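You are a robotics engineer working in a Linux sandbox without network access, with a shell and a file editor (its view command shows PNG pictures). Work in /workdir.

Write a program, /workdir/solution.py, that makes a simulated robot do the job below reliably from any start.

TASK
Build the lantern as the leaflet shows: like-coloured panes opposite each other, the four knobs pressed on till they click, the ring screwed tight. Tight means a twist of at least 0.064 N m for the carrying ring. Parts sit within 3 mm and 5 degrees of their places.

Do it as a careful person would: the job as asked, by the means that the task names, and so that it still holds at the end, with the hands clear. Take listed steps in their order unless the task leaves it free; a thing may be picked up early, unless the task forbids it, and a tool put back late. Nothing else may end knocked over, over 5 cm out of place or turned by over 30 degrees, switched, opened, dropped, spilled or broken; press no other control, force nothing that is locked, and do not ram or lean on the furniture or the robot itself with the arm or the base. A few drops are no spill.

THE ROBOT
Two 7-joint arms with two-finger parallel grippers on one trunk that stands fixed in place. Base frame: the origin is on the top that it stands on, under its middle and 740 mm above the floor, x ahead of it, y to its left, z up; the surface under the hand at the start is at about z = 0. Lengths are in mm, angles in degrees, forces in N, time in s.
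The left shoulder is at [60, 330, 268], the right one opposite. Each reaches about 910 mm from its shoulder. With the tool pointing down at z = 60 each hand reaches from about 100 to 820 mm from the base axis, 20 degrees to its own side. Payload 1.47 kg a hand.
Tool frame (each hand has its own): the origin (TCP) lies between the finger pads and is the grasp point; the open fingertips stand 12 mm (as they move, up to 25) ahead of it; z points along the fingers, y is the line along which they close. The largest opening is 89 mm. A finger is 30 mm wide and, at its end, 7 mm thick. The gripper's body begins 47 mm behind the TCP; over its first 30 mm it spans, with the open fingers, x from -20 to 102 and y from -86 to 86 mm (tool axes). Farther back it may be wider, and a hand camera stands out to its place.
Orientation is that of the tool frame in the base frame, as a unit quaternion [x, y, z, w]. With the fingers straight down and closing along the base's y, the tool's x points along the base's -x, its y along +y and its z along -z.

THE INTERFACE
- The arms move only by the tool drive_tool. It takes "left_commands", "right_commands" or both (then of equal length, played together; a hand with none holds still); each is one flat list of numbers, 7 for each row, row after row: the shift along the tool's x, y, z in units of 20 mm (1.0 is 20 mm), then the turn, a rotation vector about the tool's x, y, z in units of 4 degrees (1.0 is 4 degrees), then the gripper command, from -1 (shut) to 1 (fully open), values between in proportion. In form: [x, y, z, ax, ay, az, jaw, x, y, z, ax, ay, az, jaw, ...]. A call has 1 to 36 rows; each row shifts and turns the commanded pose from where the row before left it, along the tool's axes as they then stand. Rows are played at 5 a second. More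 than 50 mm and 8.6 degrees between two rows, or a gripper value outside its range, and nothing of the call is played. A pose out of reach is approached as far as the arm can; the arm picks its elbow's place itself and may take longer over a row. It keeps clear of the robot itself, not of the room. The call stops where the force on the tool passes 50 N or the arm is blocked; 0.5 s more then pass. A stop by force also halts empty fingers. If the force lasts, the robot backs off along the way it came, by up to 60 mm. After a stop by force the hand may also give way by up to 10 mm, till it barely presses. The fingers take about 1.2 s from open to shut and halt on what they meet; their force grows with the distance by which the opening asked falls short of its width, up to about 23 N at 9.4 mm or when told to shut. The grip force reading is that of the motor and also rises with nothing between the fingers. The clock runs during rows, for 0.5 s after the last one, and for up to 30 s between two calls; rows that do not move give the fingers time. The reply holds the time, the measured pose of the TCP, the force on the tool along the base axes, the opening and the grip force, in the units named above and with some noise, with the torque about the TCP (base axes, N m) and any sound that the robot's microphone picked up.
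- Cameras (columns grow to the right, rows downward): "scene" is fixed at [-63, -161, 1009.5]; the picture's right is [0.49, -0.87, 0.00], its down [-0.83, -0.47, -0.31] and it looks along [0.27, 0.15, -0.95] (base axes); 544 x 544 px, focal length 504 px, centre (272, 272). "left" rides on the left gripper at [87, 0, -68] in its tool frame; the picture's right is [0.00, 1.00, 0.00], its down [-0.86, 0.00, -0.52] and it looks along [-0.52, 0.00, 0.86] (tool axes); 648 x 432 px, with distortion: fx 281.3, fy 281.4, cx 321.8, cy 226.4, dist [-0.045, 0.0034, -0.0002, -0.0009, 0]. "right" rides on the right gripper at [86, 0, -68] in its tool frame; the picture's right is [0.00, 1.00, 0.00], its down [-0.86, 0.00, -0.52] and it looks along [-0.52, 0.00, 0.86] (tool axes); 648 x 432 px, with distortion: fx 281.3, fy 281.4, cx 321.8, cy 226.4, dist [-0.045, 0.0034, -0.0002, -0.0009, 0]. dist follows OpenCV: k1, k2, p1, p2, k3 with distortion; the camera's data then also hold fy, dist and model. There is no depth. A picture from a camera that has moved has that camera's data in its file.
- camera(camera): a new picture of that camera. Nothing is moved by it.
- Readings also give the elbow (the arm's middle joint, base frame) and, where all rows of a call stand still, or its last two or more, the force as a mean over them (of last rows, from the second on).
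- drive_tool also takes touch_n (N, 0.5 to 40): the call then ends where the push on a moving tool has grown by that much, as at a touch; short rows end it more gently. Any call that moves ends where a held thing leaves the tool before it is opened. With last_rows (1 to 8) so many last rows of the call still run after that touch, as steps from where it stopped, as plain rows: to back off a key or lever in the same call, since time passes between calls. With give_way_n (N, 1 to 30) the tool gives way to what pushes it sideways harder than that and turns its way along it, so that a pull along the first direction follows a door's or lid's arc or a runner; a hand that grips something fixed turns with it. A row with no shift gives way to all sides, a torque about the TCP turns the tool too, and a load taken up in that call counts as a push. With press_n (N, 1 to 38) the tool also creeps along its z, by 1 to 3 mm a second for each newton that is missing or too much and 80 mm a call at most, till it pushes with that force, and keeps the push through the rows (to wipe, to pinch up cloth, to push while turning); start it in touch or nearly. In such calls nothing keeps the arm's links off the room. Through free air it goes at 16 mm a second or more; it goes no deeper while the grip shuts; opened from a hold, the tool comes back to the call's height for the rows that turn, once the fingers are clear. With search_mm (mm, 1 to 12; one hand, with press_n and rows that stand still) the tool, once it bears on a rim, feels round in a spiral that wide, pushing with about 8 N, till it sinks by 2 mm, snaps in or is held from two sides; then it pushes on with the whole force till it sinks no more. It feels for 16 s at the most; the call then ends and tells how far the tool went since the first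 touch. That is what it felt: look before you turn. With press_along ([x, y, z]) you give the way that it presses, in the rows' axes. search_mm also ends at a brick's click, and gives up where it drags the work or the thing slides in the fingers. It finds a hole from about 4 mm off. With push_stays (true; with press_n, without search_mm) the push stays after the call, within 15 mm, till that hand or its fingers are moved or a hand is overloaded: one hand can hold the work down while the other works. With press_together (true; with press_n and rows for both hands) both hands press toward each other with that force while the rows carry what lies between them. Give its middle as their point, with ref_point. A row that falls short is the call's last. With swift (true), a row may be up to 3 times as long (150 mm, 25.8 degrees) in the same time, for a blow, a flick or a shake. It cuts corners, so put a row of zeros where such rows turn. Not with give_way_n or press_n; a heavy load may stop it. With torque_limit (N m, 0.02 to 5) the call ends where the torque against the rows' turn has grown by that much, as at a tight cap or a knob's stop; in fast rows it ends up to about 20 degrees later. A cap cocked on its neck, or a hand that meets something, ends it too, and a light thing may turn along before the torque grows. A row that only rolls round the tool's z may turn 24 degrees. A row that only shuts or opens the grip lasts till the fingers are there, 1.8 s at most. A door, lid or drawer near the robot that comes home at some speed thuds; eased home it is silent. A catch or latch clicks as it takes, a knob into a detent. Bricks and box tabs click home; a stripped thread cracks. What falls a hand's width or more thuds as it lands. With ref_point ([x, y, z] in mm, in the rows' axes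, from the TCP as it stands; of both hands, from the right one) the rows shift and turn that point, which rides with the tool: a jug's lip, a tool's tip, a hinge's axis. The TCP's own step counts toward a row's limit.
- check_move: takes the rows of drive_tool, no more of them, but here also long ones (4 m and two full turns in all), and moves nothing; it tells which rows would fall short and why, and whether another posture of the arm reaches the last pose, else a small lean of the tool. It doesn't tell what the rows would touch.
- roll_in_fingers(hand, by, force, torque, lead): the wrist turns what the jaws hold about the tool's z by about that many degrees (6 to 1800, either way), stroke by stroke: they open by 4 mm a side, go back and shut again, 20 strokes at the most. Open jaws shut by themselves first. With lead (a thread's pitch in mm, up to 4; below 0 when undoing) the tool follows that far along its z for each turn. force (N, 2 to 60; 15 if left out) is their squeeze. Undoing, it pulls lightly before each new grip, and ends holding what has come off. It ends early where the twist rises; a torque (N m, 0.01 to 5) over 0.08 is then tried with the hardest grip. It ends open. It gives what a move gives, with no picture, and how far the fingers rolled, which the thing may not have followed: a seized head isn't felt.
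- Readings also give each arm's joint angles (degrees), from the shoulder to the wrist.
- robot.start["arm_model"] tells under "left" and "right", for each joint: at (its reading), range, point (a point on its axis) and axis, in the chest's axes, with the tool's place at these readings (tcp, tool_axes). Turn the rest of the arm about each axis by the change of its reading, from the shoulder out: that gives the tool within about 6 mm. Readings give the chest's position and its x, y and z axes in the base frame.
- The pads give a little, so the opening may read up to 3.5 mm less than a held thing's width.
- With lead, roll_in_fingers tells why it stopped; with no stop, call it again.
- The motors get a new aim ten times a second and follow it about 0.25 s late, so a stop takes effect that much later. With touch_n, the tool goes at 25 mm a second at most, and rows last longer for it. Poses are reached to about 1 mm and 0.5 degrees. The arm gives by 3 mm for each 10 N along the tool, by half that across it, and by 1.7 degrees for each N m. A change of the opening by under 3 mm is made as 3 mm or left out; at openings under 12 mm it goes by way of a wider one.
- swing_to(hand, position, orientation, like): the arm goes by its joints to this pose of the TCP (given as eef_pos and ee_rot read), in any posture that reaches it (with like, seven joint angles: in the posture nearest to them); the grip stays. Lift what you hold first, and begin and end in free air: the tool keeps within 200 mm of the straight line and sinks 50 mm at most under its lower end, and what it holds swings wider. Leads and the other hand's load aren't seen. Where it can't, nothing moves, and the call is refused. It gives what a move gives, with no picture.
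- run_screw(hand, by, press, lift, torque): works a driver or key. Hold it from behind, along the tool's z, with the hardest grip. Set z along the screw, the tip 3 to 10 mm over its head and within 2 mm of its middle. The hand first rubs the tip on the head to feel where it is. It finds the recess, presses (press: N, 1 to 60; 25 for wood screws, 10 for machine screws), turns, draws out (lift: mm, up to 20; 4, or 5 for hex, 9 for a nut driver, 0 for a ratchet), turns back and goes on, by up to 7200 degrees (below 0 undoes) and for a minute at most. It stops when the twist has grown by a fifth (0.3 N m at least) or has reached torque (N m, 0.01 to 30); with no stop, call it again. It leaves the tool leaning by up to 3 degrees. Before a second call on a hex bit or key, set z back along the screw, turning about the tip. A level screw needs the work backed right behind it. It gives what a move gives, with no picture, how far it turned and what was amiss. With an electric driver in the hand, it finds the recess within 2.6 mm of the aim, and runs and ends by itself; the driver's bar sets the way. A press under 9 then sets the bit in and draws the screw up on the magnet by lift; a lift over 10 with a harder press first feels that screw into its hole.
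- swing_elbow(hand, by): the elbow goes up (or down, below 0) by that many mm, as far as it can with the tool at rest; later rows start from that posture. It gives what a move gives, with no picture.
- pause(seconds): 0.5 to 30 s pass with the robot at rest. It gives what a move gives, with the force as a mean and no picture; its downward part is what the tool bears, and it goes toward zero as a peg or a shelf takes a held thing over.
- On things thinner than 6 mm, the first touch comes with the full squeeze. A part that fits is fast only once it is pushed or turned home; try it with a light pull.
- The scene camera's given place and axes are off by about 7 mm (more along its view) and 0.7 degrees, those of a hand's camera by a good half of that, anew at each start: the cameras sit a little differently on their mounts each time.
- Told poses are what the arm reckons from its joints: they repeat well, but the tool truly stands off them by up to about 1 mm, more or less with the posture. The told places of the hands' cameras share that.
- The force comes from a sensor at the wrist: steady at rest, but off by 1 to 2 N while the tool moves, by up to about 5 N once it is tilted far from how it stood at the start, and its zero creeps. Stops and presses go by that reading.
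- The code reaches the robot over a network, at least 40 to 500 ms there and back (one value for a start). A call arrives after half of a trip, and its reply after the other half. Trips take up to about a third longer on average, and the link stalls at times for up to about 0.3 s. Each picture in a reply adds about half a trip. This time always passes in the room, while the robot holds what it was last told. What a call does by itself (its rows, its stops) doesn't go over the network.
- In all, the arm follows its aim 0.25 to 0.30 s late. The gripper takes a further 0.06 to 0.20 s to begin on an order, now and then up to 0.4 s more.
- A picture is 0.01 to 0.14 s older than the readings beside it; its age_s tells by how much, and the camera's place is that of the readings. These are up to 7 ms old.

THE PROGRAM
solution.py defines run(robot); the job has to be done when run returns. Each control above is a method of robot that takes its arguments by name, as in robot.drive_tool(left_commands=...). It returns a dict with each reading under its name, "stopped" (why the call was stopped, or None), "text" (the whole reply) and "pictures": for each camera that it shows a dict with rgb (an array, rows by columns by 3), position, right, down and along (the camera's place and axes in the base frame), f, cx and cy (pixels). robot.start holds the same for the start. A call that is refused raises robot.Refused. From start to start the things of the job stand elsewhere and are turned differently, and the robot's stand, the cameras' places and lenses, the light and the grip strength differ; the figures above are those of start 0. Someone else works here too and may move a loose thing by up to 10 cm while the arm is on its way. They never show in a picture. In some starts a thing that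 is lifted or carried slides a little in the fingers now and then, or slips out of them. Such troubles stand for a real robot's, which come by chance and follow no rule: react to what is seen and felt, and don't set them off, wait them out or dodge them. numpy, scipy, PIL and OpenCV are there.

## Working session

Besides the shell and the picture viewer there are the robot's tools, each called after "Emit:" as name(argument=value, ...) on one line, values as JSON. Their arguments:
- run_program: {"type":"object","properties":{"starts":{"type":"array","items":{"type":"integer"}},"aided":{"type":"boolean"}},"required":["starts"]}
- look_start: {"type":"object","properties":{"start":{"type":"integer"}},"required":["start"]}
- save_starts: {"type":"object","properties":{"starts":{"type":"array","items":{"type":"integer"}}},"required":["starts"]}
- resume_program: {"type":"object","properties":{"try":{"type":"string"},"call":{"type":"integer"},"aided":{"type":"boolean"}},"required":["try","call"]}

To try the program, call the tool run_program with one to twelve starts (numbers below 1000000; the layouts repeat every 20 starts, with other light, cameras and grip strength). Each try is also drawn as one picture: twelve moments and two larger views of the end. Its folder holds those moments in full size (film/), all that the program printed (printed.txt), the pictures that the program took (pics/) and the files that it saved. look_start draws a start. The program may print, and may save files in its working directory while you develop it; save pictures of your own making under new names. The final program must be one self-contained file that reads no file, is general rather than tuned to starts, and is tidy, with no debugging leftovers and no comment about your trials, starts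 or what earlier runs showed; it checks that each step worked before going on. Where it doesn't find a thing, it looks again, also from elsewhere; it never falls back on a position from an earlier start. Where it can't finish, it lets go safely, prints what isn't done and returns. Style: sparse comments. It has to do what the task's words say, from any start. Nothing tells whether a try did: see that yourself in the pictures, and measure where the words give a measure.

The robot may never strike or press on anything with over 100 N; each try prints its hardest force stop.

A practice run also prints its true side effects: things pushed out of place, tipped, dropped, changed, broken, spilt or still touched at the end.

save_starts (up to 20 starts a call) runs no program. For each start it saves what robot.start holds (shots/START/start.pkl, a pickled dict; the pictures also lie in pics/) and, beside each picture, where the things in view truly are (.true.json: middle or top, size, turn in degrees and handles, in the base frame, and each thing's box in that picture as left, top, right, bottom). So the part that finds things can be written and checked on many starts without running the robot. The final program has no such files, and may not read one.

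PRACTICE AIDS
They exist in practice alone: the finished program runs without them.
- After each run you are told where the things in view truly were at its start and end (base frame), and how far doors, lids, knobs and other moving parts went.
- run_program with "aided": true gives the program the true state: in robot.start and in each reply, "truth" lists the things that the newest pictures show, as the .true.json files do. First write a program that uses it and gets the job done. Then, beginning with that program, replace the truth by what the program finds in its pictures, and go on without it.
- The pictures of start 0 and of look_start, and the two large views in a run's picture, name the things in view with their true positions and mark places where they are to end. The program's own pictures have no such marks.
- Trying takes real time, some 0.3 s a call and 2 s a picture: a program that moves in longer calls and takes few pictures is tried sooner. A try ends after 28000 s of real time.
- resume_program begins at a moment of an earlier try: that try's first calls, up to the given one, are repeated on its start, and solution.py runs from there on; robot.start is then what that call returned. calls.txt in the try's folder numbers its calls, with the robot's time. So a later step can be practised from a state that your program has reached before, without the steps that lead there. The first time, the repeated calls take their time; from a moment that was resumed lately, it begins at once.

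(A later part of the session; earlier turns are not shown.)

```bash
cd /workdir; grep -n "leant" runs/021_*/log.txt runs/018_*/log.txt | cut -c1-330; echo; grep -n -B12 -A8 "leant" runs/021_start88/log.txt | cut -c1-250 | head -70; grep -n -B24 "leant" runs/021_start85/log.txt | cut -c1-200 | head -40
```

```text
runs/021_start81/log.txt:579:  599.6 r [349.3 170.8 187.4] e [0.1 1.1 1.6] F [ 0.8  0.1 -0.2] Tz 0.03 op 15.6 {'touch_n': 5} the right wrist leant on something, up to 14 N
runs/021_start81/log.txt:580:  601.3 r [349.7 170.1 176.3] e [0.5 0.4 0.5] F [ 0.7  0.  -0.2] Tz 0.03 op 15.6 {'touch_n': 5} the right wrist leant on something, up to 8 N
runs/021_start81/log.txt:581:  602.9 r [349.2 170.4 168.6] e [0.  0.7 4.8] F [ 0.5 -0.3  3.5] Tz 0.02 op 15.6 {'touch_n': 5} the right wrist leant on something, up to 10 N stopped in row 4 (right hand): touch
runs/021_start83/log.txt:650:  945.2 r [392.4  89.4 186.1] e [ 0.7  0.  -0.4] F [ 1.2  0.  -0.4] Tz 0.08 op 15.7 {'touch_n': 5} the right wrist leant on something, up to 9 N
runs/021_start83/log.txt:651:  947.2 r [391.6  89.4 175.7] e [-0.1  0.  -0.8] F [ 1.1  0.6 -0.7] Tz 0.09 op 15.7 {'touch_n': 5} the right wrist leant on something, up to 5 N
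runs/021_start83/log.txt:652:  949.1 r [392.   89.9 170.4] e [0.3 0.5 5.9] F [ 1.  -0.6  1.6] Tz 0.0 op 15.7 {'touch_n': 5} the right wrist leant on something, up to 10 N stopped in row 4 (right hand): touch
runs/021_start85/log.txt:626:  642.2 l [371.7  44.4 174.5] e [2.  0.1 7.3] F [ 0.7  0.3 -0.1] Tz -0.03 op 15.6 {'touch_n': 5} the left wrist leant on something, up to 7 N stopped in row 4 (left hand): touch
runs/021_start85/log.txt:912:  957.6 l [356.6  46.1 179.5] e [-0.4  0.5  2.6] F [0.5 0.2 0.1] Tz -0.03 op 15.6 {'touch_n': 5} the left forearm leant on something, up to 55 N hardest press of base, trunk or arm so far: 55 N stops so far: 1 stopped in row 5 (left hand): the arm was blocked (forearm on something outside)
runs/021_start85/log.txt:914:  958.7 l [355.6  45.9 179.6] e [-1.  -0.2  0.1] F [0.7 0.4 0.4] Tz -0.06 op 15.6 {'press_n': 11} the left forearm leant on something, up to 56 N hardest press of base, trunk or arm so far: 55 N stops so far: 2 stopped in row 3 (left hand): the arm was blocked (forearm on something outside)
runs/021_start85/log.txt:916:  959.7 l [355.7  46.  186.5] e [ 0.1  0.1 -0.4] F [ 0.8  0.1 -0.3] Tz -0.06 op 15.6  the left forearm leant on something, up to 5 N hardest press of base, trunk or arm so far: 55 N stops so far: 2
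runs/021_start85/log.txt:918:  962.1 l [357.   43.9 178.1] e [-0.6  0.5  1.2] F [0.9 0.8 4. ] Tz -0.09 op 15.6 {'touch_n': 5} the left forearm leant on something, up to 6 N hardest press of base, trunk or arm so far: 55 N stops so far: 2
runs/021_start85/log.txt:919:  963.2 l [356.5  43.6 178.1] e [-1.1  0.2 13.2] F [0.7 0.3 0.2] Tz -0.05 op 15.6 {'touch_n': 5} the left forearm leant on something, up to 56 N hardest press of base, trunk or arm so far: 55 N stops so far: 3 stopped in row 3 (left hand): the arm was blocked (forearm on something outside)
runs/021_start85/log.txt:921:  964.2 l [356.1  43.3 178.4] e [-0.4 -0.3  0.3] F [0.9 0.3 0.3] Tz -0.08 op 15.6 {'press_n': 11} the left forearm leant on something, up to 55 N hardest press of base, trunk or arm so far: 55 N stops so far: 4 stopped in row 3 (left hand): the arm was blocked (forearm on something outside)
runs/021_start85/log.txt:923:  965.3 l [355.9  43.6 185.3] e [-0.2  0.3 -0.6] F [1. 0. 0.] Tz -0.08 op 15.6  the left forearm leant on something, up to 5 N hardest press of base, trunk or arm so far: 55 N stops so far: 4
runs/021_start85/log.txt:925:  967.7 l [355.6  47.8 177.8] e [-0.7  0.   0.9] F [0.7 0.6 0. ] Tz -0.07 op 15.6 {'touch_n': 5} the left forearm leant on something, up to 30 N hardest press of base, trunk or arm so far: 55 N stops so far: 4
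runs/021_start85/log.txt:926:  968.7 l [355.5  48.6 178.4] e [-0.8  0.8 13.5] F [0.8 0.6 0.1] Tz -0.08 op 15.6 {'touch_n': 5} the left forearm leant on something, up to 54 N hardest press of base, trunk or arm so far: 55 N stops so far: 5 stopped in row 2 (left hand): the arm was blocked (forearm on something outside)
runs/021_start85/log.txt:928:  969.7 l [354.6  48.4 178.7] e [-0.9 -0.2  0.3] F [ 1.   0.3 -0.1] Tz -0.11 op 15.6 {'press_n': 11} the left forearm leant on something, up to 71 N hardest press of base, trunk or arm so far: 69 N stops so far: 6 stopped in row 3 (left hand): the arm was blocked (forearm on something outside)
runs/021_start85/log.txt:930:  970.7 l [354.6  48.4 184.2] e [ 0.   0.  -0.7] F [ 1.   0.5 -0.2] Tz -0.11 op 15.6  the left forearm leant on something, up to 5 N hardest press of base, trunk or arm so far: 69 N stops so far: 6
runs/021_start85/log.txt:932:  973.0 l [357.3  47.  177.8] e [-1.3 -0.2  0.9] F [1. 0. 0.] Tz -0.08 op 15.6 {'touch_n': 5} the left forearm leant on something, up to 35 N hardest press of base, trunk or arm so far: 69 N stops so far: 6
runs/021_start85/log.txt:933:  973.9 l [356.   46.8 178.1] e [-2.6 -0.4 13.2] F [ 0.9  0.1 -0.2] Tz -0.07 op 15.6 {'touch_n': 5} the left forearm leant on something, up to 55 N hardest press of base, trunk or arm so far: 69 N stops so far: 7 stopped in row 2 (left hand): the arm was blocked (forearm on something outside)
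runs/021_start85/log.txt:935:  975.0 l [355.3  46.8 178.6] e [-0.7  0.   0.5] F [ 0.8  0.2 -0.2] Tz -0.07 op 15.6 {'press_n': 11} the left forearm leant on something, up to 52 N hardest press of base, trunk or arm so far: 69 N stops so far: 8 stopped in row 3 (left hand): the arm was blocked (forearm on something outside)
runs/021_start85/log.txt:937:  976.0 l [355.5  46.6 183.3] e [ 0.2 -0.2 -0.6] F [ 0.9  0.1 -0.1] Tz -0.09 op 15.6  the left forearm leant on something, up to 5 N hardest press of base, trunk or arm so far: 69 N stops so far: 8
runs/021_start85/log.txt:940:  979.3 l [354.5  43.9 178.1] e [-0.9 -0.  13.2] F [ 0.7  0.3 -0.3] Tz -0.05 op 15.6 {'touch_n': 5} the left forearm leant on something, up to 53 N hardest press of base, trunk or arm so far: 69 N stops so far: 9 stopped in row 3 (left hand): the arm was blocked (forearm on something outside)
runs/021_start85/log.txt:942:  980.3 l [353.8  43.8 178.2] e [-0.7 -0.1  0.1] F [ 0.7  0.6 -0.1] Tz -0.08 op 15.6 {'press_n': 11} the left forearm leant on something, up to 53 N hardest press of base, trunk or arm so far: 69 N stops so far: 10 stopped in row 3 (left hand): the arm was blocked (forearm on something outside)
runs/021_start85/log.txt:944:  981.3 l [354.1  43.6 182.5] e [ 0.3 -0.2 -0.4] F [1.  0.3 0. ] Tz -0.1 op 15.6  the left forearm leant on something, up to 5 N hardest press of base, trunk or arm so far: 69 N stops so far: 10
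runs/021_start85/log.txt:946:  983.5 l [359.   44.8 181.3] e [-0.2 -0.2  4.4] F [0.7 0.2 0.4] Tz -0.05 op 15.6 {'touch_n': 5} the left forearm leant on something, up to 39 N hardest press of base, trunk or arm so far: 69 N stops so far: 11 stopped in row 3 (left hand): the arm was blocked (forearm on something outside)
runs/021_start85/log.txt:950:  986.7 l [353.9  46.2 178.1] e [-0.8  0.1  1.2] F [0.9 0.  0. ] Tz -0.07 op 15.6 {'touch_n': 5} the left forearm leant on something, up to 18 N hardest press of base, trunk or arm so far: 69 N stops so far: 11
runs/021_start85/log.txt:951:  987.8 l [353.6  46.  177.9] e [-1.1 -0.1 13. ] F [1. 0. 0.] Tz -0.07 op 15.6 {'touch_n': 5} the left forearm leant on something, up to 54 N hardest press of base, trunk or arm so far: 69 N stops so far: 12 stopped in row 3 (left hand): the arm was blocked (forearm on something outside)
runs/021_start85/log.txt:953:  988.8 l [353.   45.8 178. ] e [-0.6 -0.2  0.1] F [ 0.9 -0.1 -0.1] Tz -0.06 op 15.6 {'press_n': 11} the left forearm leant on something, up to 55 N hardest press of base, trunk or arm so far: 69 N stops so far: 13 stopped in row 3 (left hand): the arm was blocked (forearm on something outside)
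runs/021_start85/log.txt:955:  989.8 l [353.   45.9 183.9] e [ 0.   0.1 -0.4] F [ 0.8 -0.1 -0.1] Tz -0.07 op 15.6  the left forearm leant on something, up to 5 N hardest press of base, trunk or arm so far: 69 N stops so far: 13
runs/021_start85/log.txt:957:  992.4 l [356.7  41.4 180.9] e [-1.5  0.1  4. ] F [0.7 0.1 0.1] Tz -0.04 op 15.6 {'touch_n': 5} the left forearm leant on something, up to 57 N hardest press of base, trunk or arm so far: 69 N stops so far: 14 stopped in row 4 (left hand): the arm was blocked (forearm on something outside)
runs/021_start85/log.txt:961:  995.9 l [355.5  49.6 177.7] e [-0.3 -0.2  0.8] F [ 0.8 -0.1 -0.2] Tz -0.05 op 15.6 {'touch_n': 5} the left forearm leant on something, up to 20 N hardest press of base, trunk or arm so far: 69 N stops so far: 14
runs/021_start85/log.txt:962:  996.9 l [355.3  49.4 177.4] e [-0.5 -0.4 12.5] F [ 1.   0.2 -0.1] Tz -0.09 op 15.6 {'touch_n': 5} the left forearm leant on something, up to 55 N hardest press of base, trunk or arm so far: 69 N stops so far: 15 stopped in row 3 (left hand): the arm was blocked (forearm on something outside)
runs/021_start85/log.txt:964:  998.0 l [354.7  49.3 177.4] e [-0.6 -0.1  0. ] F [ 1.2  0.3 -0.4] Tz -0.13 op 15.6 {'press_n': 11} the left forearm leant on something, up to 56 N hardest press of base, trunk or arm so far: 69 N stops so far: 16 stopped in row 3 (left hand): the arm was blocked (forearm on something outside)
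runs/021_start85/log.txt:966:  999.0 l [354.9  49.4 183.8] e [ 0.2  0.1 -0.1] F [ 0.7  0.  -0.2] Tz -0.05 op 15.6  the left forearm leant on something, up to 5 N hardest press of base, trunk or arm so far: 69 N stops so far: 16
runs/021_start85/log.txt:968:  1001.2 l [356.7  49.5 180.1] e [-1.8 -0.2  3.2] F [1.2 0.5 0.1] Tz -0.14 op 15.6 {'touch_n': 5} the left forearm leant on something, up to 44 N hardest press of base, trunk or arm so far: 69 N stops so far: 16
runs/021_start85/log.txt:969:  1002.1 l [355.9  49.3 180.1] e [-2.6 -0.4 15.2] F [0.7 0.1 0.1] Tz -0.05 op 15.6 {'touch_n': 5} the left forearm leant on something, up to 55 N hardest press of base, trunk or arm so far: 69 N stops so far: 17 stopped in row 2 (left hand): the arm was blocked (forearm on something outside)
runs/021_start85/log.txt:971:  1003.2 l [355.1  49.1 179.9] e [-0.8 -0.2 -0.2] F [ 0.7 -0.2 -0.2] Tz -0.04 op 15.6 {'press_n': 11} the left forearm leant on something, up to 56 N hardest press of base, trunk or arm so far: 69 N stops so far: 18 stopped in row 3 (left hand): the arm was blocked (forearm on something outside)
runs/021_start85/log.txt:976:  1007.5 l [355.2  42.1 177.7] e [-0.3  0.7 12.8] F [1.1 0.3 0.7] Tz -0.12 op 15.6 {'touch_n': 5} the left forearm leant on something, up to 54 N hardest press of base, trunk or arm so far: 69 N stops so far: 19 stopped in row 3 (left hand): the arm was blocked (forearm on something outside)
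runs/021_start85/log.txt:978:  1008.6 l [354.2  41.8 178.1] e [-1.  -0.3  0.4] F [1.  0.3 0.1] Tz -0.09 op 15.6 {'press_n': 11} the left forearm leant on something, up to 55 N hardest press of base, trunk or arm so far: 69 N stops so far: 20 stopped in row 3 (left hand): the arm was blocked (forearm on something outside)
runs/021_start85/log.txt:980:  1009.7 l [354.4  42.  182.5] e [ 0.2  0.2 -0.4] F [ 1.1  0.3 -0.2] Tz -0.11 op 15.6  the left forearm leant on something, up to 5 N hardest press of base, trunk or arm so far: 69 N stops so far: 20
runs/021_start85/log.txt:982:  1012.1 l [353.4  48.4 177.5] e [-0.1  0.1  0.6] F [0.8 0.1 0.1] Tz -0.06 op 15.6 {'touch_n': 5} the left forearm leant on something, up to 27 N hardest press of base, trunk or arm so far: 69 N stops so far: 20
runs/021_start85/log.txt:983:  1013.1 l [352.9  48.4 177.6] e [-0.6  0.1 12.7] F [ 1.  -0.2  0. ] Tz -0.07 op 15.6 {'touch_n': 5} the left forearm leant on something, up to 54 N hardest press of base, trunk or arm so far: 69 N stops so far: 21 stopped in row 3 (left hand): the arm was blocked (forearm on something outside)
runs/021_start85/log.txt:985:  1014.1 l [351.9  48.2 178. ] e [-1.  -0.2  0.4] F [ 0.5 -0.2 -0.1] Tz -0.01 op 15.6 {'press_n': 11} the left forearm leant on something, up to 53 N hardest press of base, trunk or arm so far: 69 N stops so far: 22 stopped in row 3 (left hand): the arm was blocked (forearm on something outside)
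runs/021_start85/log.txt:987:  1015.0 l [352.3  48.3 181.9] e [ 0.4  0.1 -0.1] F [ 0.7 -0.2 -0.1] Tz -0.04 op 15.6  the left forearm leant on something, up to 5 N hardest press of base, trunk or arm so far: 69 N stops so far: 22
runs/021_start85/log.txt:988:  1016.2 l [359.4  44.  180.6] e [-1.1  1.1 -1.4] F [ 0.8  0.2 -0.1] Tz -0.07 op 15.6 {'touch_n': 5} the left forearm leant on something, up to 23 N hardest press of base, trunk or arm so far: 69 N stops so far: 22
runs/021_start85/log.txt:989:  1017.6 l [358.1  43.6 180.8] e [-2.4  0.7  3.9] F [0.9 0.2 0. ] Tz -0.08 op 15.6 {'touch_n': 5} the left forearm leant on something, up to 97 N hardest press of base, trunk or arm so far: 96 N stops so far: 23 stopped in row 3 (left hand): the arm was blocked (forearm on something outside)
runs/021_start85/log.txt:993:  1020.6 l [353.1  43.4 178.4] e [-0.2  0.3  1.5] F [ 0.7  0.1 -0.1] Tz -0.05 op 15.6 {'touch_n': 5} the left forearm leant on something, up to 40 N hardest press of base, trunk or arm so far: 96 N stops so far: 23
runs/021_start85/log.txt:994:  1021.6 l [352.9  43.3 178.4] e [-0.4  0.2 13.5] F [1.  0.1 0. ] Tz -0.09 op 15.6 {'touch_n': 5} the left forearm leant on something, up to 58 N hardest press of base, trunk or arm so far: 96 N stops so far: 24 stopped in row 2 (left hand): the arm was blocked (forearm on something outside)
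runs/021_start85/log.txt:996:  1022.6 l [352.3  43.  178.7] e [-0.6 -0.3  0.3] F [0.8 0.2 0.2] Tz -0.07 op 15.6 {'press_n': 11} the left forearm leant on something, up to 73 N hardest press of base, trunk or arm so far: 96 N stops so far: 25 stopped in row 3 (left hand): the arm was blocked (forearm on something outside)
runs/021_start85/log.txt:998:  1023.6 l [352.2  42.7 183.7] e [-0.1 -0.3 -0.1] F [1.  0.3 0.1] Tz -0.09 op 15.6  the left forearm leant on something, up to 5 N hardest press of base, trunk or arm so far: 96 N stops so far: 25
runs/021_start85/log.txt:999:  1024.7 l [359.5  47.9 183.3] e [-1.1 -0.1 -0.5] F [ 1.  -0.1  0. ] Tz -0.09 op 15.6 {'touch_n': 5} the left forearm leant on something, up to 7 N hardest press of base, trunk or arm so far: 96 N stops so far: 25
runs/021_start85/log.txt:1000:  1026.0 l [358.5  47.7 183.3] e [-2.1 -0.3  6.4] F [0.7 0.  0.1] Tz -0.05 op 15.6 {'touch_n': 5} the left forearm leant on something, up to 57 N hardest press of base, trunk or arm so far: 96 N stops so far: 26 stopped in row 4 (left hand): the arm was blocked (forearm on something outside)
runs/021_start85/log.txt:1004:  1029.7 l [352.2  45.6 178.1] e [-0.4 -0.1  1.2] F [0.7 0.3 0.3] Tz -0.04 op 15.6 {'touch_n': 5} the left forearm leant on something, up to 23 N hardest press of base, trunk or arm so far: 96 N stops so far: 26
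runs/021_start85/log.txt:1005:  1030.7 l [351.   45.3 178.6] e [-1.6 -0.4 13.7] F [ 1.   0.2 -0.1] Tz -0.09 op 15.6 {'touch_n': 5} the left forearm leant on something, up to 55 N hardest press of base, trunk or arm so far: 96 N stops so far: 27 stopped in row 3 (left hand): the arm was blocked (forearm on something outside)
runs/021_start85/log.txt:1007:  1031.8 l [350.3  45.3 178.8] e [-0.7  0.   0.2] F [ 0.9  0.2 -0.1] Tz -0.08 op 15.6 {'press_n': 11} the left forearm leant on something, up to 53 N hardest press of base, trunk or arm so far: 96 N stops so far: 28 stopped in row 3 (left hand): the arm was blocked (forearm on something outside)
runs/021_start85/log.txt:1009:  1032.8 l [350.5  45.5 185.9] e [ 0.2  0.2 -0.4] F [1. 0. 0.] Tz -0.09 op 15.6  the left forearm leant on something, up to 5 N hardest press of base, trunk or arm so far: 96 N stops so far: 28
runs/021_start85/log.txt:1011:  1035.4 l [359.6  45.4 184.1] e [-1.8 -0.   7.2] F [1.1 0.  0.2] Tz -0.1 op 15.6 {'touch_n': 5} the left forearm leant on something, up to 54 N hardest press of base, trunk or arm so far: 96 N stops so far: 29 stopped in row 5 (left hand): the arm was blocked (forearm on something outside)
runs/021_start88/log.txt:758:  809.2 l [338.  -16.1 211.4] e [-0.7  0.1  7.5] F [-1.2 -0.6  1. ] Tz 0.04 op 15.5  the left wrist leant on something, up to 16 N head pan, tilt: [-6.2, 61.1] stops so far: 1 stopped in row 5 (left hand): the arm was blocked
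runs/021_start90/log.txt:766:  940.2 r [360.8  83.9 182.2] e [-0.3  0.  -1.7] F [-1.6  1.  -0.5] Tz 0.13 op 15.7 {'touch_n': 5} the right wrist leant on something, up to 13 N
runs/021_start90/log.txt:767:  942.0 r [361.7  84.  172.6] e [ 0.6  0.1 -1.3] F [-0.8  0.7 -0.6] Tz 0.1 op 15.7 {'touch_n': 5} the right wrist leant on something, up to 8 N
runs/021_start90/log.txt:768:  943.5 r [362.   84.2 170.3] e [0.9 0.3 8.4] F [-0.4  0.7  1.7] Tz 0.14 op 15.7 {'touch_n': 5} the right wrist leant on something, up to 9 N stopped in row 4 (right hand): touch
runs/018_start67/log.txt:868:  1196.6 r [358.6  65.  203.4] e [ 0.1 -0.  -0.2] F [-1.4 -2.9  2.2] Tz -0.47 op 15.5  the right wrist leant on something, up to 7 N
runs/018_start67/log.txt:873:  1200.0 r [357.1  65.6 183.9] e [-0.5  0.2  0.3] F [-1.3 -2.7  2.1] Tz -0.45 op 15.5 {'touch_n': 5} the right wrist leant on something, up to 17 N
runs/018_start67/log.txt:874:  1202.0 r [358.   65.1 174.1] e [ 0.4 -0.3  0.5] F [-1.3 -2.6  2.4] Tz -0.44 op 15.5 {'touch_n': 5} the right wrist leant on something, up to 10 N
runs/018_start67/log.txt:875:  1203.6 r [358.1  65.4 170.3] e [ 0.5 -0.   8.7] F [-1.3 -2.1  6. ] Tz -0.46 op 15.5 {'touch_n': 5} the right wrist leant on something, up to 10 N stopped in row 4 (right hand): touch
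runs/018_start68/log.txt:629:  1021.5 l [339.5 -95.3 205.3] e [-0.4 -0.5  0.3] F [-2.4  1.2  0. ] Tz 0.34 op 15.5  the left wrist leant on something, up to 8 N
runs/018_start68/log.txt:634:  1026.2 l [338.8 -94.5 185.2] e [ 0.  -0.1  0.2] F [-2.3  1.1  0.2] Tz 0.32 op 15.5 {'touch_n': 5} the left wrist leant on something, up to 13 N
runs/018_start68/log.txt:635:  1028.4 l [338.9 -94.6 174.9] e [ 0.1 -0.2 -0.1] F [-2.1  1.1  0. ] Tz 0.36 op 15.5 {'touch_n': 5} the left wrist leant on something, up to 11 N
runs/018_start68/log.txt:636:  1030.4 l [339.5 -94.8 170.1] e [ 0.7 -0.4  7.1] F [-2.   0.5  3.7] Tz 0.32 op 15.5 {'touch_n': 5} the left wrist leant on something, up to 13 N stopped in row 4 (left hand): touch
runs/018_start68/log.txt:638:  1032.2 l [339.5 -94.7 169.9] e [ 0.   0.1 -0.2] F [-2.2  1.2  0.4] Tz 0.32 op 28.8  the left wrist leant on something, up to 7 N
runs/018_start68/log.txt:639:  1034.3 l [338.5 -94.4 195.4] e [-0.5  0.1  0.3] F [-2.2  1.2  0.1] Tz 0.33 op 28.8  the left wrist leant on something, up to 6 N

746-  796.9 l [ 249.5 -209.    39. ] e [ 0.2 -0.1 -0.2] F [-0.1  0.2  0.5] Tz 0.0 op 28.0 {'touch_n': 5} head pan, tilt: [-6.2, 61.1]
747-  798.4 l [ 249.5 -209.    39.1] e [ 0.2 -0.1 -0.1] F [0.2 0.2 0.4] Tz 0.0 op 15.5  head pan, tilt: [-6.2, 61.1]
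748-  799.4 l [ 249.5 -209.    39.1] e [ 0.2 -0.1 -0.1] F [0.3 0.2 0.4] Tz 0.0 op 15.5  head pan, tilt: [-6.2, 61.1]
749-  800.9 l [ 249.6 -208.4   59.4] e [0.3 0.5 0.2] F [-0.1  0.   0.1] Tz -0.01 op 15.5  head pan, tilt: [-6.2, 61.1]
750-  802.3 l [ 249.5 -208.6   88.9] e [ 0.2  0.3 -0.3] F [0.  0.5 0.1] Tz 0.0 op 15.5  head pan, tilt: [-6.2, 61.1]
751-  pic 069_held_knob
752-  load knob [ 0.5  0.  -0.7] [ 1.8  0.  -0. ] q 0.88
753-  held knob at [ 255.7 -208.4   70.1] tilt 89 dir -178 TRUE d [0.7 0.6 0.1] tilt 87 yaw -76.0
754-STEP mount knob @802
755- route left cost 2.5 (338.7 -16.2 169.9 | yaw -148.6 tilt 91.2 dir -149) [  19.   25.    2.  102.   63.  118. -135.]
756-  805.0 l [ 249.8 -208.2  276.7] e [ 0.6  0.8 -0.2] F [0.1 0.5 0.1] Tz 0.0 op 15.5  head pan, tilt: [-6.2, 61.1]
757-  807.3 l [339.1 -16.  304.1] e [ 0.4  0.2 -0.6] F [-1.  -1.   0.8] Tz -0.03 op 15.5 {'swing': [19.0, 25.0, 2.0, 102.0, 63.0, 118.0, -135.0]} head pan, tilt: [-6.2, 61.1]
758:  809.2 l [338.  -16.1 211.4] e [-0.7  0.1  7.5] F [-1.2 -0.6  1. ] Tz 0.04 op 15.5  the left wrist leant on something, up to 16 N head pan, tilt: [-6.2, 61.1] stops so far: 1 stopped in row 5 (left hand): the arm was blocked
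759-FAILED the left hand was stopped (stopped in row 5 (left hand): the arm was blocked; the commanded pose is now the measured one)
760-STEP mount knob @809
761- route left cost 4.2 (318.3 -44.1 169.9 | yaw 76.4 tilt 91.2 dir 76) [ 78.  54.  -3.  56. -54. 145. 128.]
762-  810.9 l [339.2 -16.5 304.7] e [ 0.5 -0.3  0. ] F [-1.  -0.9  0.8] Tz -0.03 op 15.5  head pan, tilt: [-6.2, 61.1] stops so far: 1
763-  815.0 l [205.1 258.9 437. ] e [0.4 0.5 0.4] F [0.6 0.  0.1] Tz 0.0 op 15.5 {'swing': [20.0, -30.0, -0.0, 109.0, 5.0, 131.0, -3.0]} head pan, tilt: [-6.2, 61.1] stops so far: 1
764-   refused [ 78.  54.  -3.  56. -54. 145. 128.] it found no way there; nothing moved
765-  816.8 l [340.1 229.9 439.8] e [ 0.1 -0.1 -0.2] F [-0.1  0.1  0. ] Tz 0.0 op 15.5 {'swing': [20.0, -30.0, -0.0, 109.0, -0.0, 101.0, -25.0]} head pan, tilt: [-6.2, 61.1] stops so far: 1
766-  821.7 l [318.1 -44.3 304.1] e [-0.2 -0.2 -0.6] F [ 0.2 -1.2 -0.3] Tz 0.06 op 15.5 {'swing': [78.0, 54.0, -3.0, 56.0, -54.0, 145.0, 128.0]} head pan, tilt: [-6.2, 61.1] stops so far: 1
602-  620.2 l [ 243.4 -145.5   89.6] e [-0.2  0.2  0.4] F [ 0.7  0.  -0.1] Tz 0.01 op 27.6 
603-  pic 072_grab_knob
604-  sight knob (259.2 -132.3 19.3 | yaw -49.3 tilt 87.0 dir -139) fill 1.00 con 1.82
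605-  loose knob at [ 249.3 -140.8   20. ] tilt 87 dir -139 TRUE d [0.3 0.2 0. ] tilt 87 yaw 119.0
606-  621.3 l [ 244.2 -144.9   88.6] e [ 0.2  0.5 -0.6] F [ 0.7  0.1 -0.1] Tz 0.02 op 27.6 
607-  622.4 l [ 244.6 -145.3   71.1] e [ 0.6  0.1 -0.6] F [0.7 0.3 0.2] Tz 0.02 op 27.6 
608-  624.8 l [ 244.  -145.8   39.4] e [-0.  -0.4  0.2] F [0.5 0.  0.3] Tz 0.01 op 27.6 {'touch_n': 5}
609-  626.2 l [ 244.1 -145.6   39.4] e [ 0.1 -0.2  0.2] F [ 0.9 -0.1  0.2] Tz 0.01 op 15.6 
610-  627.0 l [ 244.1 -145.6   39.4] e [ 0.1 -0.2  0.2] F [ 0.7 -0.1  0.5] Tz 0.01 op 15.6 
611-  628.4 l [ 244.4 -145.5   58.7] e [ 0.4 -0.1 -0.5] F [ 0.9  0.1 -0.1] Tz 0.02 op 15.6 
612-  629.6 l [ 244.  -145.1   89.4] e [-0.   0.3  0.2] F [ 0.5  0.1 -0.2] Tz 0.02 op 15.6 
613-  pic 073_held_knob
614-  load knob [-8.2  0.7 -7. ] [14. -0.  0.] q 0.84
615-  held knob at [ 255.1 -134.6   73.9] tilt 101 dir -139 TRUE d [6.1 5.4 3.9] tilt 87 yaw 117.0
616-STEP mount knob @630
617- route left cost 2.1 (369.7 44.3 175.2 | yaw 61.2 tilt 79.0 dir -119) [   4.   11.    1.  128.   80.  113. -139.]
618-  632.0 l [ 243.1 -145.5  276.9] e [-0.5  0.2  0. ] F [ 0.9  0.1 -0.6] Tz 0.02 op 15.6 
619-  634.9 l [369.6  44.2 330. ] e [-0.1 -0.1  0.3] F [ 0.5  0.1 -0.4] Tz -0.05 op 15.6 {'swing': [4.0, 11.0, 1.0, 128.0, 80.0, 113.0, -139.0]}
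620-  636.8 l [369.2  44.4 209.4] e [-0.5  0.1  0.2] F [ 0.7 -0.1 -0.2] Tz -0.06 op 15.6 
621-  pic 074_over_knob
622-  held knob at [359.6  28.5 197.6] tilt 0 dir -30 TRUE d [ 0.6  1.5 -8.4] tilt 13 yaw 71.0
623-  637.8 l [370.6  44.4 208.3] e [ 0.9  0.1 -0.9] F [1. 0. 0.] Tz -0.11 op 15.6 
624-  639.2 l [370.8  44.3 188.5] e [ 1.1 -0.  -0.7] F [ 0.7  0.  -0.2] Tz -0.06 op 15.6 {'touch_n': 5}
625-  640.8 l [370.8  44.5 178.6] e [ 1.1  0.2 -0.6] F [ 0.9  0.  -0.1] Tz -0.08 op 15.6 {'touch_n': 5}
626:  642.2 l [371.7  44.4 174.5] e [2.  0.1 7.3] F [ 0.7  0.3 -0.1] Tz -0.03 op 15.6 {'touch_n': 5} the left wrist leant on something, up to 7 N stopped in row 4 (left hand): touch
--
888-  pic 100_grab_knob
889-  sight knob (197.9 -7.8 19.3 | yaw -134.9 tilt 87.0 dir 135) fill 1.00 con 1.80
890-  loose knob at [188.7   1.3  20. ] tilt 87 dir 135 TRUE d [-0.3 -0.7 -0. ] tilt 92 yaw -147.0
891-  933.0 l [183.9   5.6  89.4] e [ 0.1 -0.7  0.2] F [0.3 0.2 0.3] Tz 0.03 op 28.0 
892-  934.1 l [183.5   6.5  72. ] e [-0.3  0.2  0.3] F [0.7 0.5 0.5] Tz 0.02 op 28.0 
893-  936.5 l [183.6   6.4  39.4] e [-0.2  0.1  0.2] F [0.6 0.6 0.3] Tz 0.02 op 28.0 {'touch_n': 5}
894-  937.9 l [183.6   6.4  39.4] e [-0.2  0.1  0.2] F [0.8 0.6 0.3] Tz 0.01 op 15.6 
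895-  938.7 l [183.6   6.4  39.4] e [-0.2  0.1  0.2] F [0.5 0.6 0.5] Tz 0.02 op 15.6 
896-  940.1 l [183.9   6.1  59.5] e [ 0.1 -0.2  0.3] F [0.2 0.7 0. ] Tz 0.03 op 15.6 
897-  941.4 l [183.5   6.1  89.4] e [-0.3 -0.2  0.2] F [0.5 0.3 0.2] Tz 0.01 op 15.6 
898-  pic 101_held_knob
899-  load knob [-5.3  0.9 -5.6] [11.4  0.   0. ] q 0.89
900-  held knob at [192.7  -1.7  72.9] tilt 99 dir 135 TRUE d [ 4.7 -3.7  2.9] tilt 92 yaw -146.0
901-STEP mount knob @941
```

```bash
cd /workdir; wc -l src/*; cat dev/mk.sh; cat src/p1* src/p2*
```

```text
   177 src/p1.py
   181 src/p2.py
   281 src/p3.py
   180 src/p4.py
   296 src/p5.py
   221 src/p6.py
   169 src/p7.py
   263 src/p8.py
   364 src/p9.py
  2132 total
#!/bin/bash
# dev/mk.sh [experiment]  -> solution.py with the dev lines
cd /workdir; cat src/p1.py dev/dbg.py $(ls src/p[2-9].py) $1 > solution.py; python3 -m py_compile solution.py
"""Builds the jali lantern: plinth, burner, posts, panes, roof, knobs and carrying ring.

Lengths are in mm and angles in degrees. A pose is a 4 x 4 matrix; a part's own frame has its
origin in the middle of its underside and z along its axis.
"""
from collections import namedtuple
from contextlib import suppress
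from copy import copy
from functools import lru_cache
from itertools import chain, islice, product

import cv2
import numpy as np
from scipy.optimize import minimize
from scipy.spatial.transform import Rotation

UP = np.array([0.0, 0.0, 1.0])
CORNERS = list(product((1, -1), (-1, 1)))


class Failed(Exception):
    """A step did not work."""


# ---------------------------------------------------------------- geometry

def shift(x=0.0, y=0.0, z=0.0):
    pose = np.eye(4)
    pose[:3, 3] = x, y, z
    return pose


def turn(x=0.0, y=0.0, z=0.0):
    pose = np.eye(4)
    pose[:3, :3] = cv2.Rodrigues(np.radians(np.array([x, y, z], float)))[0]
    return pose


def flat(x, y, z, yaw):
    return shift(x, y, z) @ turn(z=yaw)


def nudged(pose, step):
    return pose @ shift(*step[:3]) @ turn(*step[3:6])


def moved(pose, points):
    return np.asarray(points, float) @ pose[:3, :3].T + pose[:3, 3]


def inverse(pose):
    return np.linalg.inv(pose)


def length(vector):
    return np.linalg.norm(vector, axis=-1)


def heading(vector):
    return np.degrees(np.arctan2(vector[1], vector[0]))


def tilt(pose):
    return np.degrees(np.arccos(np.clip(pose[2, 2], -1, 1)))


def apart(a, b):
    return length(a[:3, 3] - b[:3, 3])


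def rotation_between(a, b):
    return np.degrees(Rotation.from_matrix(a[:3, :3].T @ b[:3, :3]).as_rotvec())


def between(a, b, share):
    pose = a @ turn(*(rotation_between(a, b) * share))
    pose[:3, 3] += (b[:3, 3] - a[:3, 3]) * share
    return pose


def raised(pose, height):
    return shift(z=height) @ pose


def along(a, b, step):
    count = max(apart(a, b), 2.5 * length(rotation_between(a, b))) // step
    return [between(a, b, share) for share in np.linspace(0, 1, int(count) + 2)]


def grid(*axes):
    return np.stack(np.meshgrid(*axes, indexing='ij'), -1).reshape(-1, len(axes))


def span(low, high, step):
    return np.linspace(low, high, int(np.ceil(abs(high - low) / step)) + 1)


def circle(radius, z, count=16):
    angle = np.arange(count) * 2 * np.pi / count
    return np.c_[radius * np.cos(angle), radius * np.sin(angle), np.full(count, z)]


class Box:
    """A box in a frame, its upright edges rounded; a cylinder when fully rounded."""

    def __init__(self, pose, x, y, z, rounding=0.0):
        limits = np.array([x, y, z], float)
        self.pose = pose @ shift(*limits.mean(1))
        self.half = np.abs(limits[:, 1] - limits[:, 0]) / 2
        self.rounding = rounding

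    def distance(self, points):
        out = np.abs((points - self.pose[:3, 3]) @ self.pose[:3, :3]) - self.half
        x, y, z = out[..., 0] + self.rounding, out[..., 1] + self.rounding, out[..., 2]
        side = np.hypot(x.clip(0), y.clip(0)) + np.maximum(x, y).clip(None, 0) - self.rounding
        return np.hypot(side.clip(0), z.clip(0)) + np.maximum(side, z).clip(None, 0)

    def hides(self, origin, rays, margin, reach=np.inf):
        start = (origin - self.pose[:3, 3]) @ self.pose[:3, :3]
        rate = 1 / (rays @ self.pose[:3, :3] + 1e-9)
        middle, half = -start * rate, (self.half + margin) * np.abs(rate)
        return (middle + half).min(-1).clip(None, reach) > (middle - half).max(-1).clip(0)


def block(pose, half, low, high):
    return Box(pose, (-half, half), (-half, half), (low, high))


def cylinder(pose, radius, low, high):
    return Box(pose, (-radius, radius), (-radius, radius), (low, high), radius)


# ---------------------------------------------------------------- the gripper

DOWN = turn(y=180)
CAMERA = shift(86.5, 0, -68) @ turn(y=-31.18) @ turn(z=90)


def fingertip(opening):
    """How far the fingertips stand ahead of the TCP."""
    return np.sqrt(55 ** 2 - (opening / 2 - 8.93) ** 2) - 30


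def gripper_boxes(tool, opening):
    """The fingertips and fingers first, then the linkage, body, camera and wrist."""
    end, half, boxes = fingertip(opening), opening / 2, []
    for x, width, z in ((15.5, 7, (end - 10, end)), (16, 14, (end - 40, end - 10)), (12, 30, (end - 62, end - 34))):
        boxes += [Box(tool, (-x, x), (side * half, side * (half + width)), z) for side in (1, -1)]
    reach = 54 + 0.36 * opening
    return boxes + [Box(tool, (-9, 9), (-reach, reach), (-72, -38)), Box(tool, (-24, 32), (-53, 53), (-160, -47)),
                    Box(tool, (-57, -24), (-30, 30), (-120, -83)), Box(tool, (32, 105), (-20, 20), (-100, -53)),
                    cylinder(tool, 40, -215, -110)]


@lru_cache(None)
def gripper_cloud(opening):
    """Points on the gripper's skin in the tool frame, and the room that each should keep."""
    points, room = [], []
    for index, box in enumerate(gripper_boxes(np.eye(4), opening)):
        step, margin = ((3.5, 0), (6, 1), (10, 3), (14, 7))[min(index // 2, 3)]
        cloud = moved(box.pose, grid(*[span(-half, half, step) for half in box.half]))
        cloud = cloud[np.abs(box.distance(cloud)) < step / 4]
        points.append(cloud)
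        room.append(np.full(len(cloud), margin))
    return np.vstack(points), np.concatenate(room)


def clearance(points, room, boxes, most=40.0):
    """By how much the points stay clear of the boxes beyond the room they should keep."""
    low, high = (points - np.c_[room]).min(0), (points + np.c_[room]).max(0)
    for box in boxes:
        extent = np.abs(box.pose[:3, :3]) @ box.half + most
        if (box.pose[:3, 3] + extent > low).all() and (box.pose[:3, 3] - extent < high).all():
            most = min(most, (box.distance(points) - room).min())
    return most


# ---------------------------------------------------------------- the arms

def flipped(joints):
    return abs(joints[4]) > 100 and joints[5] < 10


class Arm:
    """The kinematics of one arm, for many postures at once."""

    def __init__(self, model, chest):
        self.home, self.limits = np.array(model['at']), np.array(model['range'])
        self.points = np.array(model['point']) + chest
        self.axes = np.array(model['axis']) / length(model['axis'])[:, None]
        self.tool = shift(*(model['tcp'] + chest))
        self.tool[:3, :3] = Rotation.from_matrix(np.array(model['tool_axes']).T).as_matrix()

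    def forward(self, joints):
        """The tool's poses, and a point on each joint's axis with that axis."""
        joints = np.atleast_2d(joints)
        poses, points, axes = np.tile(np.eye(4), (len(joints), 1, 1)), [], []
        for point, axis, angles in zip(self.points, self.axes, np.radians(joints - self.home).T):
            points.append(poses[:, :3, :3] @ point + poses[:, :3, 3])
            axes.append(poses[:, :3, :3] @ axis)
            cross, angles = np.cross(np.eye(3), axis), angles[:, None, None]
            poses[:, :3, :3] = poses[:, :3, :3] @ (np.eye(3) + np.sin(angles) * cross + (1 - np.cos(angles)) * cross @ cross)
            poses[:, :3, 3] = points[-1] - poses[:, :3, :3] @ point
        return poses @ self.tool, np.stack(points, 1), np.stack(axes, 1)

    def strain(self, joints):
        """How awkward a posture is, and the slope of that."""
        low = np.maximum(0, self.limits[:, 0] + 25 - joints)
        high = np.maximum(0, joints - self.limits[:, 1] + 25)
        weights = np.array([0, 0.3, 1, 0, 0.1, 0, 0])
        return (weights * joints ** 2 + 8 * low ** 2 + 8 * high ** 2).sum(-1) / 1e3, weights * joints + 8 * (high - low)

    def solve(self, pose, seeds, rounds=40):
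        joints = np.array(np.atleast_2d(seeds), float)
        for left in range(rounds, 0, -1):
            poses, points, axes = self.forward(joints)
            twist = Rotation.from_matrix(pose[:3, :3] @ poses[:, :3, :3].transpose(0, 2, 1)).as_rotvec()
            error = np.c_[pose[:3, 3] - poses[:, :3, 3], 200 * twist]
            slopes = np.concatenate([np.cross(axes, poses[:, None, :3, 3] - points), 200 * axes], 2)
            undo = slopes @ np.linalg.inv(slopes.transpose(0, 2, 1) @ slopes + 50 * np.eye(6))
            change = np.degrees(undo @ error[..., None])
            if left > 6:
                ease = -0.25 * self.strain(joints)[1][..., None]
                change += np.clip(ease - undo @ slopes.transpose(0, 2, 1) @ ease, -60, 60)
            change = change[..., 0] * np.minimum(1, 20 / np.abs(change).max(1).clip(1e-9))
            joints = np.clip(joints + change, self.limits[:, 0] + 3, self.limits[:, 1] - 3)
        return joints[length(error) < 1]

    def postures(self, pose):
        """The distinct postures that reach a pose, the easiest first."""
        swivel = heading(pose[:3, 3] - 215 * pose[:3, 2] - self.points[0]) * self.axes[0, 2]
        wrists = ((0, 50), (0, -30), (90, 60), (-90, 60), (150, 60), (-150, 60))
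        joints = self.solve(pose, [(swivel, 0, 0, 120, *wrist, roll) for wrist in wrists for roll in (-120, 0, 120)])
        found = []
        for posture in joints[np.argsort(self.strain(joints)[0])]:
            if all(np.abs(posture - other).max() > 25 for other in found):
                found.append(posture)
        return found

    def spine(self, joints):
        """Points along the upper arm and along the forearm and wrist."""
        points = self.forward(joints)[1][0]
        share = np.linspace(0, 1, 9)[:, None]
        return points[1] + share * (points[3] - points[1]), np.vstack([points[3] + share * (points[5] - points[3]), points[6]])


class Hand:
    """One hand: its readings, the pose it was last told and what it holds."""

    def __init__(self, robot, name):
        self.robot, self.name = robot, name
        self.side = 1 if name == 'left' else -1
        self.arm = Arm(robot.start['arm_model'][name], np.array(robot.start['chest position']))
        self.base = self.arm.points[0]
        self.lens = Lens()
        self.part = self.held = self.bound_for = None
        self.way_out, self.known_postures, self.heard = [], {}, ''
        self.parked = self.may_flip = False
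        self.parking = flat(250, 540 * self.side, 400, 60 * self.side) @ DOWN
        self.read(robot.start)
        self.aim = self.pose
        self.jaw = float(np.clip((self.opening - 43.9) / 44.9, -1, 1))

    def read(self, reply):
        self.pose = shift(*reply[self.name + '_eef_pos'])
        self.pose[:3, :3] = Rotation.from_quat(reply[self.name + '_ee_rot']).as_matrix()
        self.joints = np.array(reply[self.name + '_joint angles'])
        self.opening = reply[self.name + '_opening']
        self.force = np.array(reply[self.name + '_wrist_force'])
        self.torque = np.array(reply[self.name + '_ft_torque'])
        self.stopped = reply.get('stopped')
        self.heard += ' '.join(line for line in reply.get('text', '').splitlines() if line.startswith('heard'))
        self.reply = reply  #D

    def postures(self, pose):
        """Postures for this pose or one very like it."""
        key = tuple(np.round(np.r_[pose[:3, 3] / 14, pose[:3, :3].ravel() * 14]))
        if key not in self.known_postures:
            self.known_postures[key] = self.arm.postures(pose)
        return [joints for joints in self.known_postures[key] if self.may_flip or not flipped(joints)]

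    @property
    def roll(self):
        """The last joint's angle, counted about the tool's z."""
        return self.joints[6] * np.sign(self.arm.axes[6] @ self.arm.tool[:3, 2])

    def effort(self, joints):
        return np.abs(joints - self.joints).max() / 100 + 1.5 * self.parked

    def rows(self, start, end, step, twist):
        change = rotation_between(start, end)
        count = int(np.ceil(max(1, apart(start, end) / step, length(change) / twist)))
        move = (end[:3, 3] - start[:3, 3]) / count / 20
        return [[*(move @ between(start, end, i / count)[:3, :3]), *(change / count / 4), self.jaw] for i in range(count)]

    def still(self, count):
        return [[0] * 6 + [self.jaw]] * count

    def drive(self, rows, **options):
        for first in range(0, len(rows), 36):
            commands = {self.name + '_commands': [float(value) for row in rows[first:first + 36] for value in row]}
            self.read(self.robot.drive_tool(**commands, **options))
            note(self, options)  #D
            if self.stopped:
                self.aim = self.pose
                break
        self.check_load()

    def check_load(self):
        part = self.part
        if part and (self.opening < 1.2 or 'held thing left' in (self.stopped or '')):
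            self.read(self.robot.pause(seconds=2))
            if self.opening < 1.2:
                part.lose(self.pose @ self.held)
                self.part = None
            raise Failed(f'the {part.kind.name} slipped')

    def go(self, pose, step=30, twist=8, wait=0, **options):
        rows = self.rows(self.aim, pose, step, twist) + self.still(wait)
        self.aim = pose
        self.drive(rows, **options)

    def can_go(self, *poses):
        rows = [row for a, b in zip((self.aim,) + poses, poses) for row in self.rows(a, b, 120, 30)]
        reply = self.robot.check_move(**{self.name + '_commands': [float(value) for row in rows for value in row]})
        log('   check', reply['text']) if 'fall short' in reply['text'] else None  #D
        return self.name + ' hand would fall short' not in reply

    def grip(self, width):
        self.jaw = float(np.clip((width - 43.9) / 44.9, -1, 1)) if width else -1.0
        self.drive(self.still(1))

    def open(self, width):
        if abs(self.opening - width) > 2:
            self.grip(width)

    def swing(self, joints, pose=None):
        pose, self.stopped = self.arm.forward(joints)[0][0] if pose is None else pose, None
        try:
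            self.read(self.robot.swing_to(hand=self.name, position=pose[:3, 3].tolist(), like=joints.tolist(),
                                          orientation=Rotation.from_matrix(pose[:3, :3]).as_quat().tolist()))
        except self.robot.Refused as error:
            log('   refused', joints.round(), error)  #D
            return False
        self.aim = self.pose if self.stopped else pose
        note(self, {'swing': joints.round().tolist()})  #D
        self.check_load()
        return not self.stopped

    def look(self, tag=''):
        """A picture; the hand must be at rest and touch nothing."""
        reply = self.robot.camera(camera=self.name)
        view = View(reply['pictures'][self.name], self.lens, self.pose[:3, 3], self.opening)
        self.aim = view.tool
        keep(self, reply, view, tag)  #D
        return view
```

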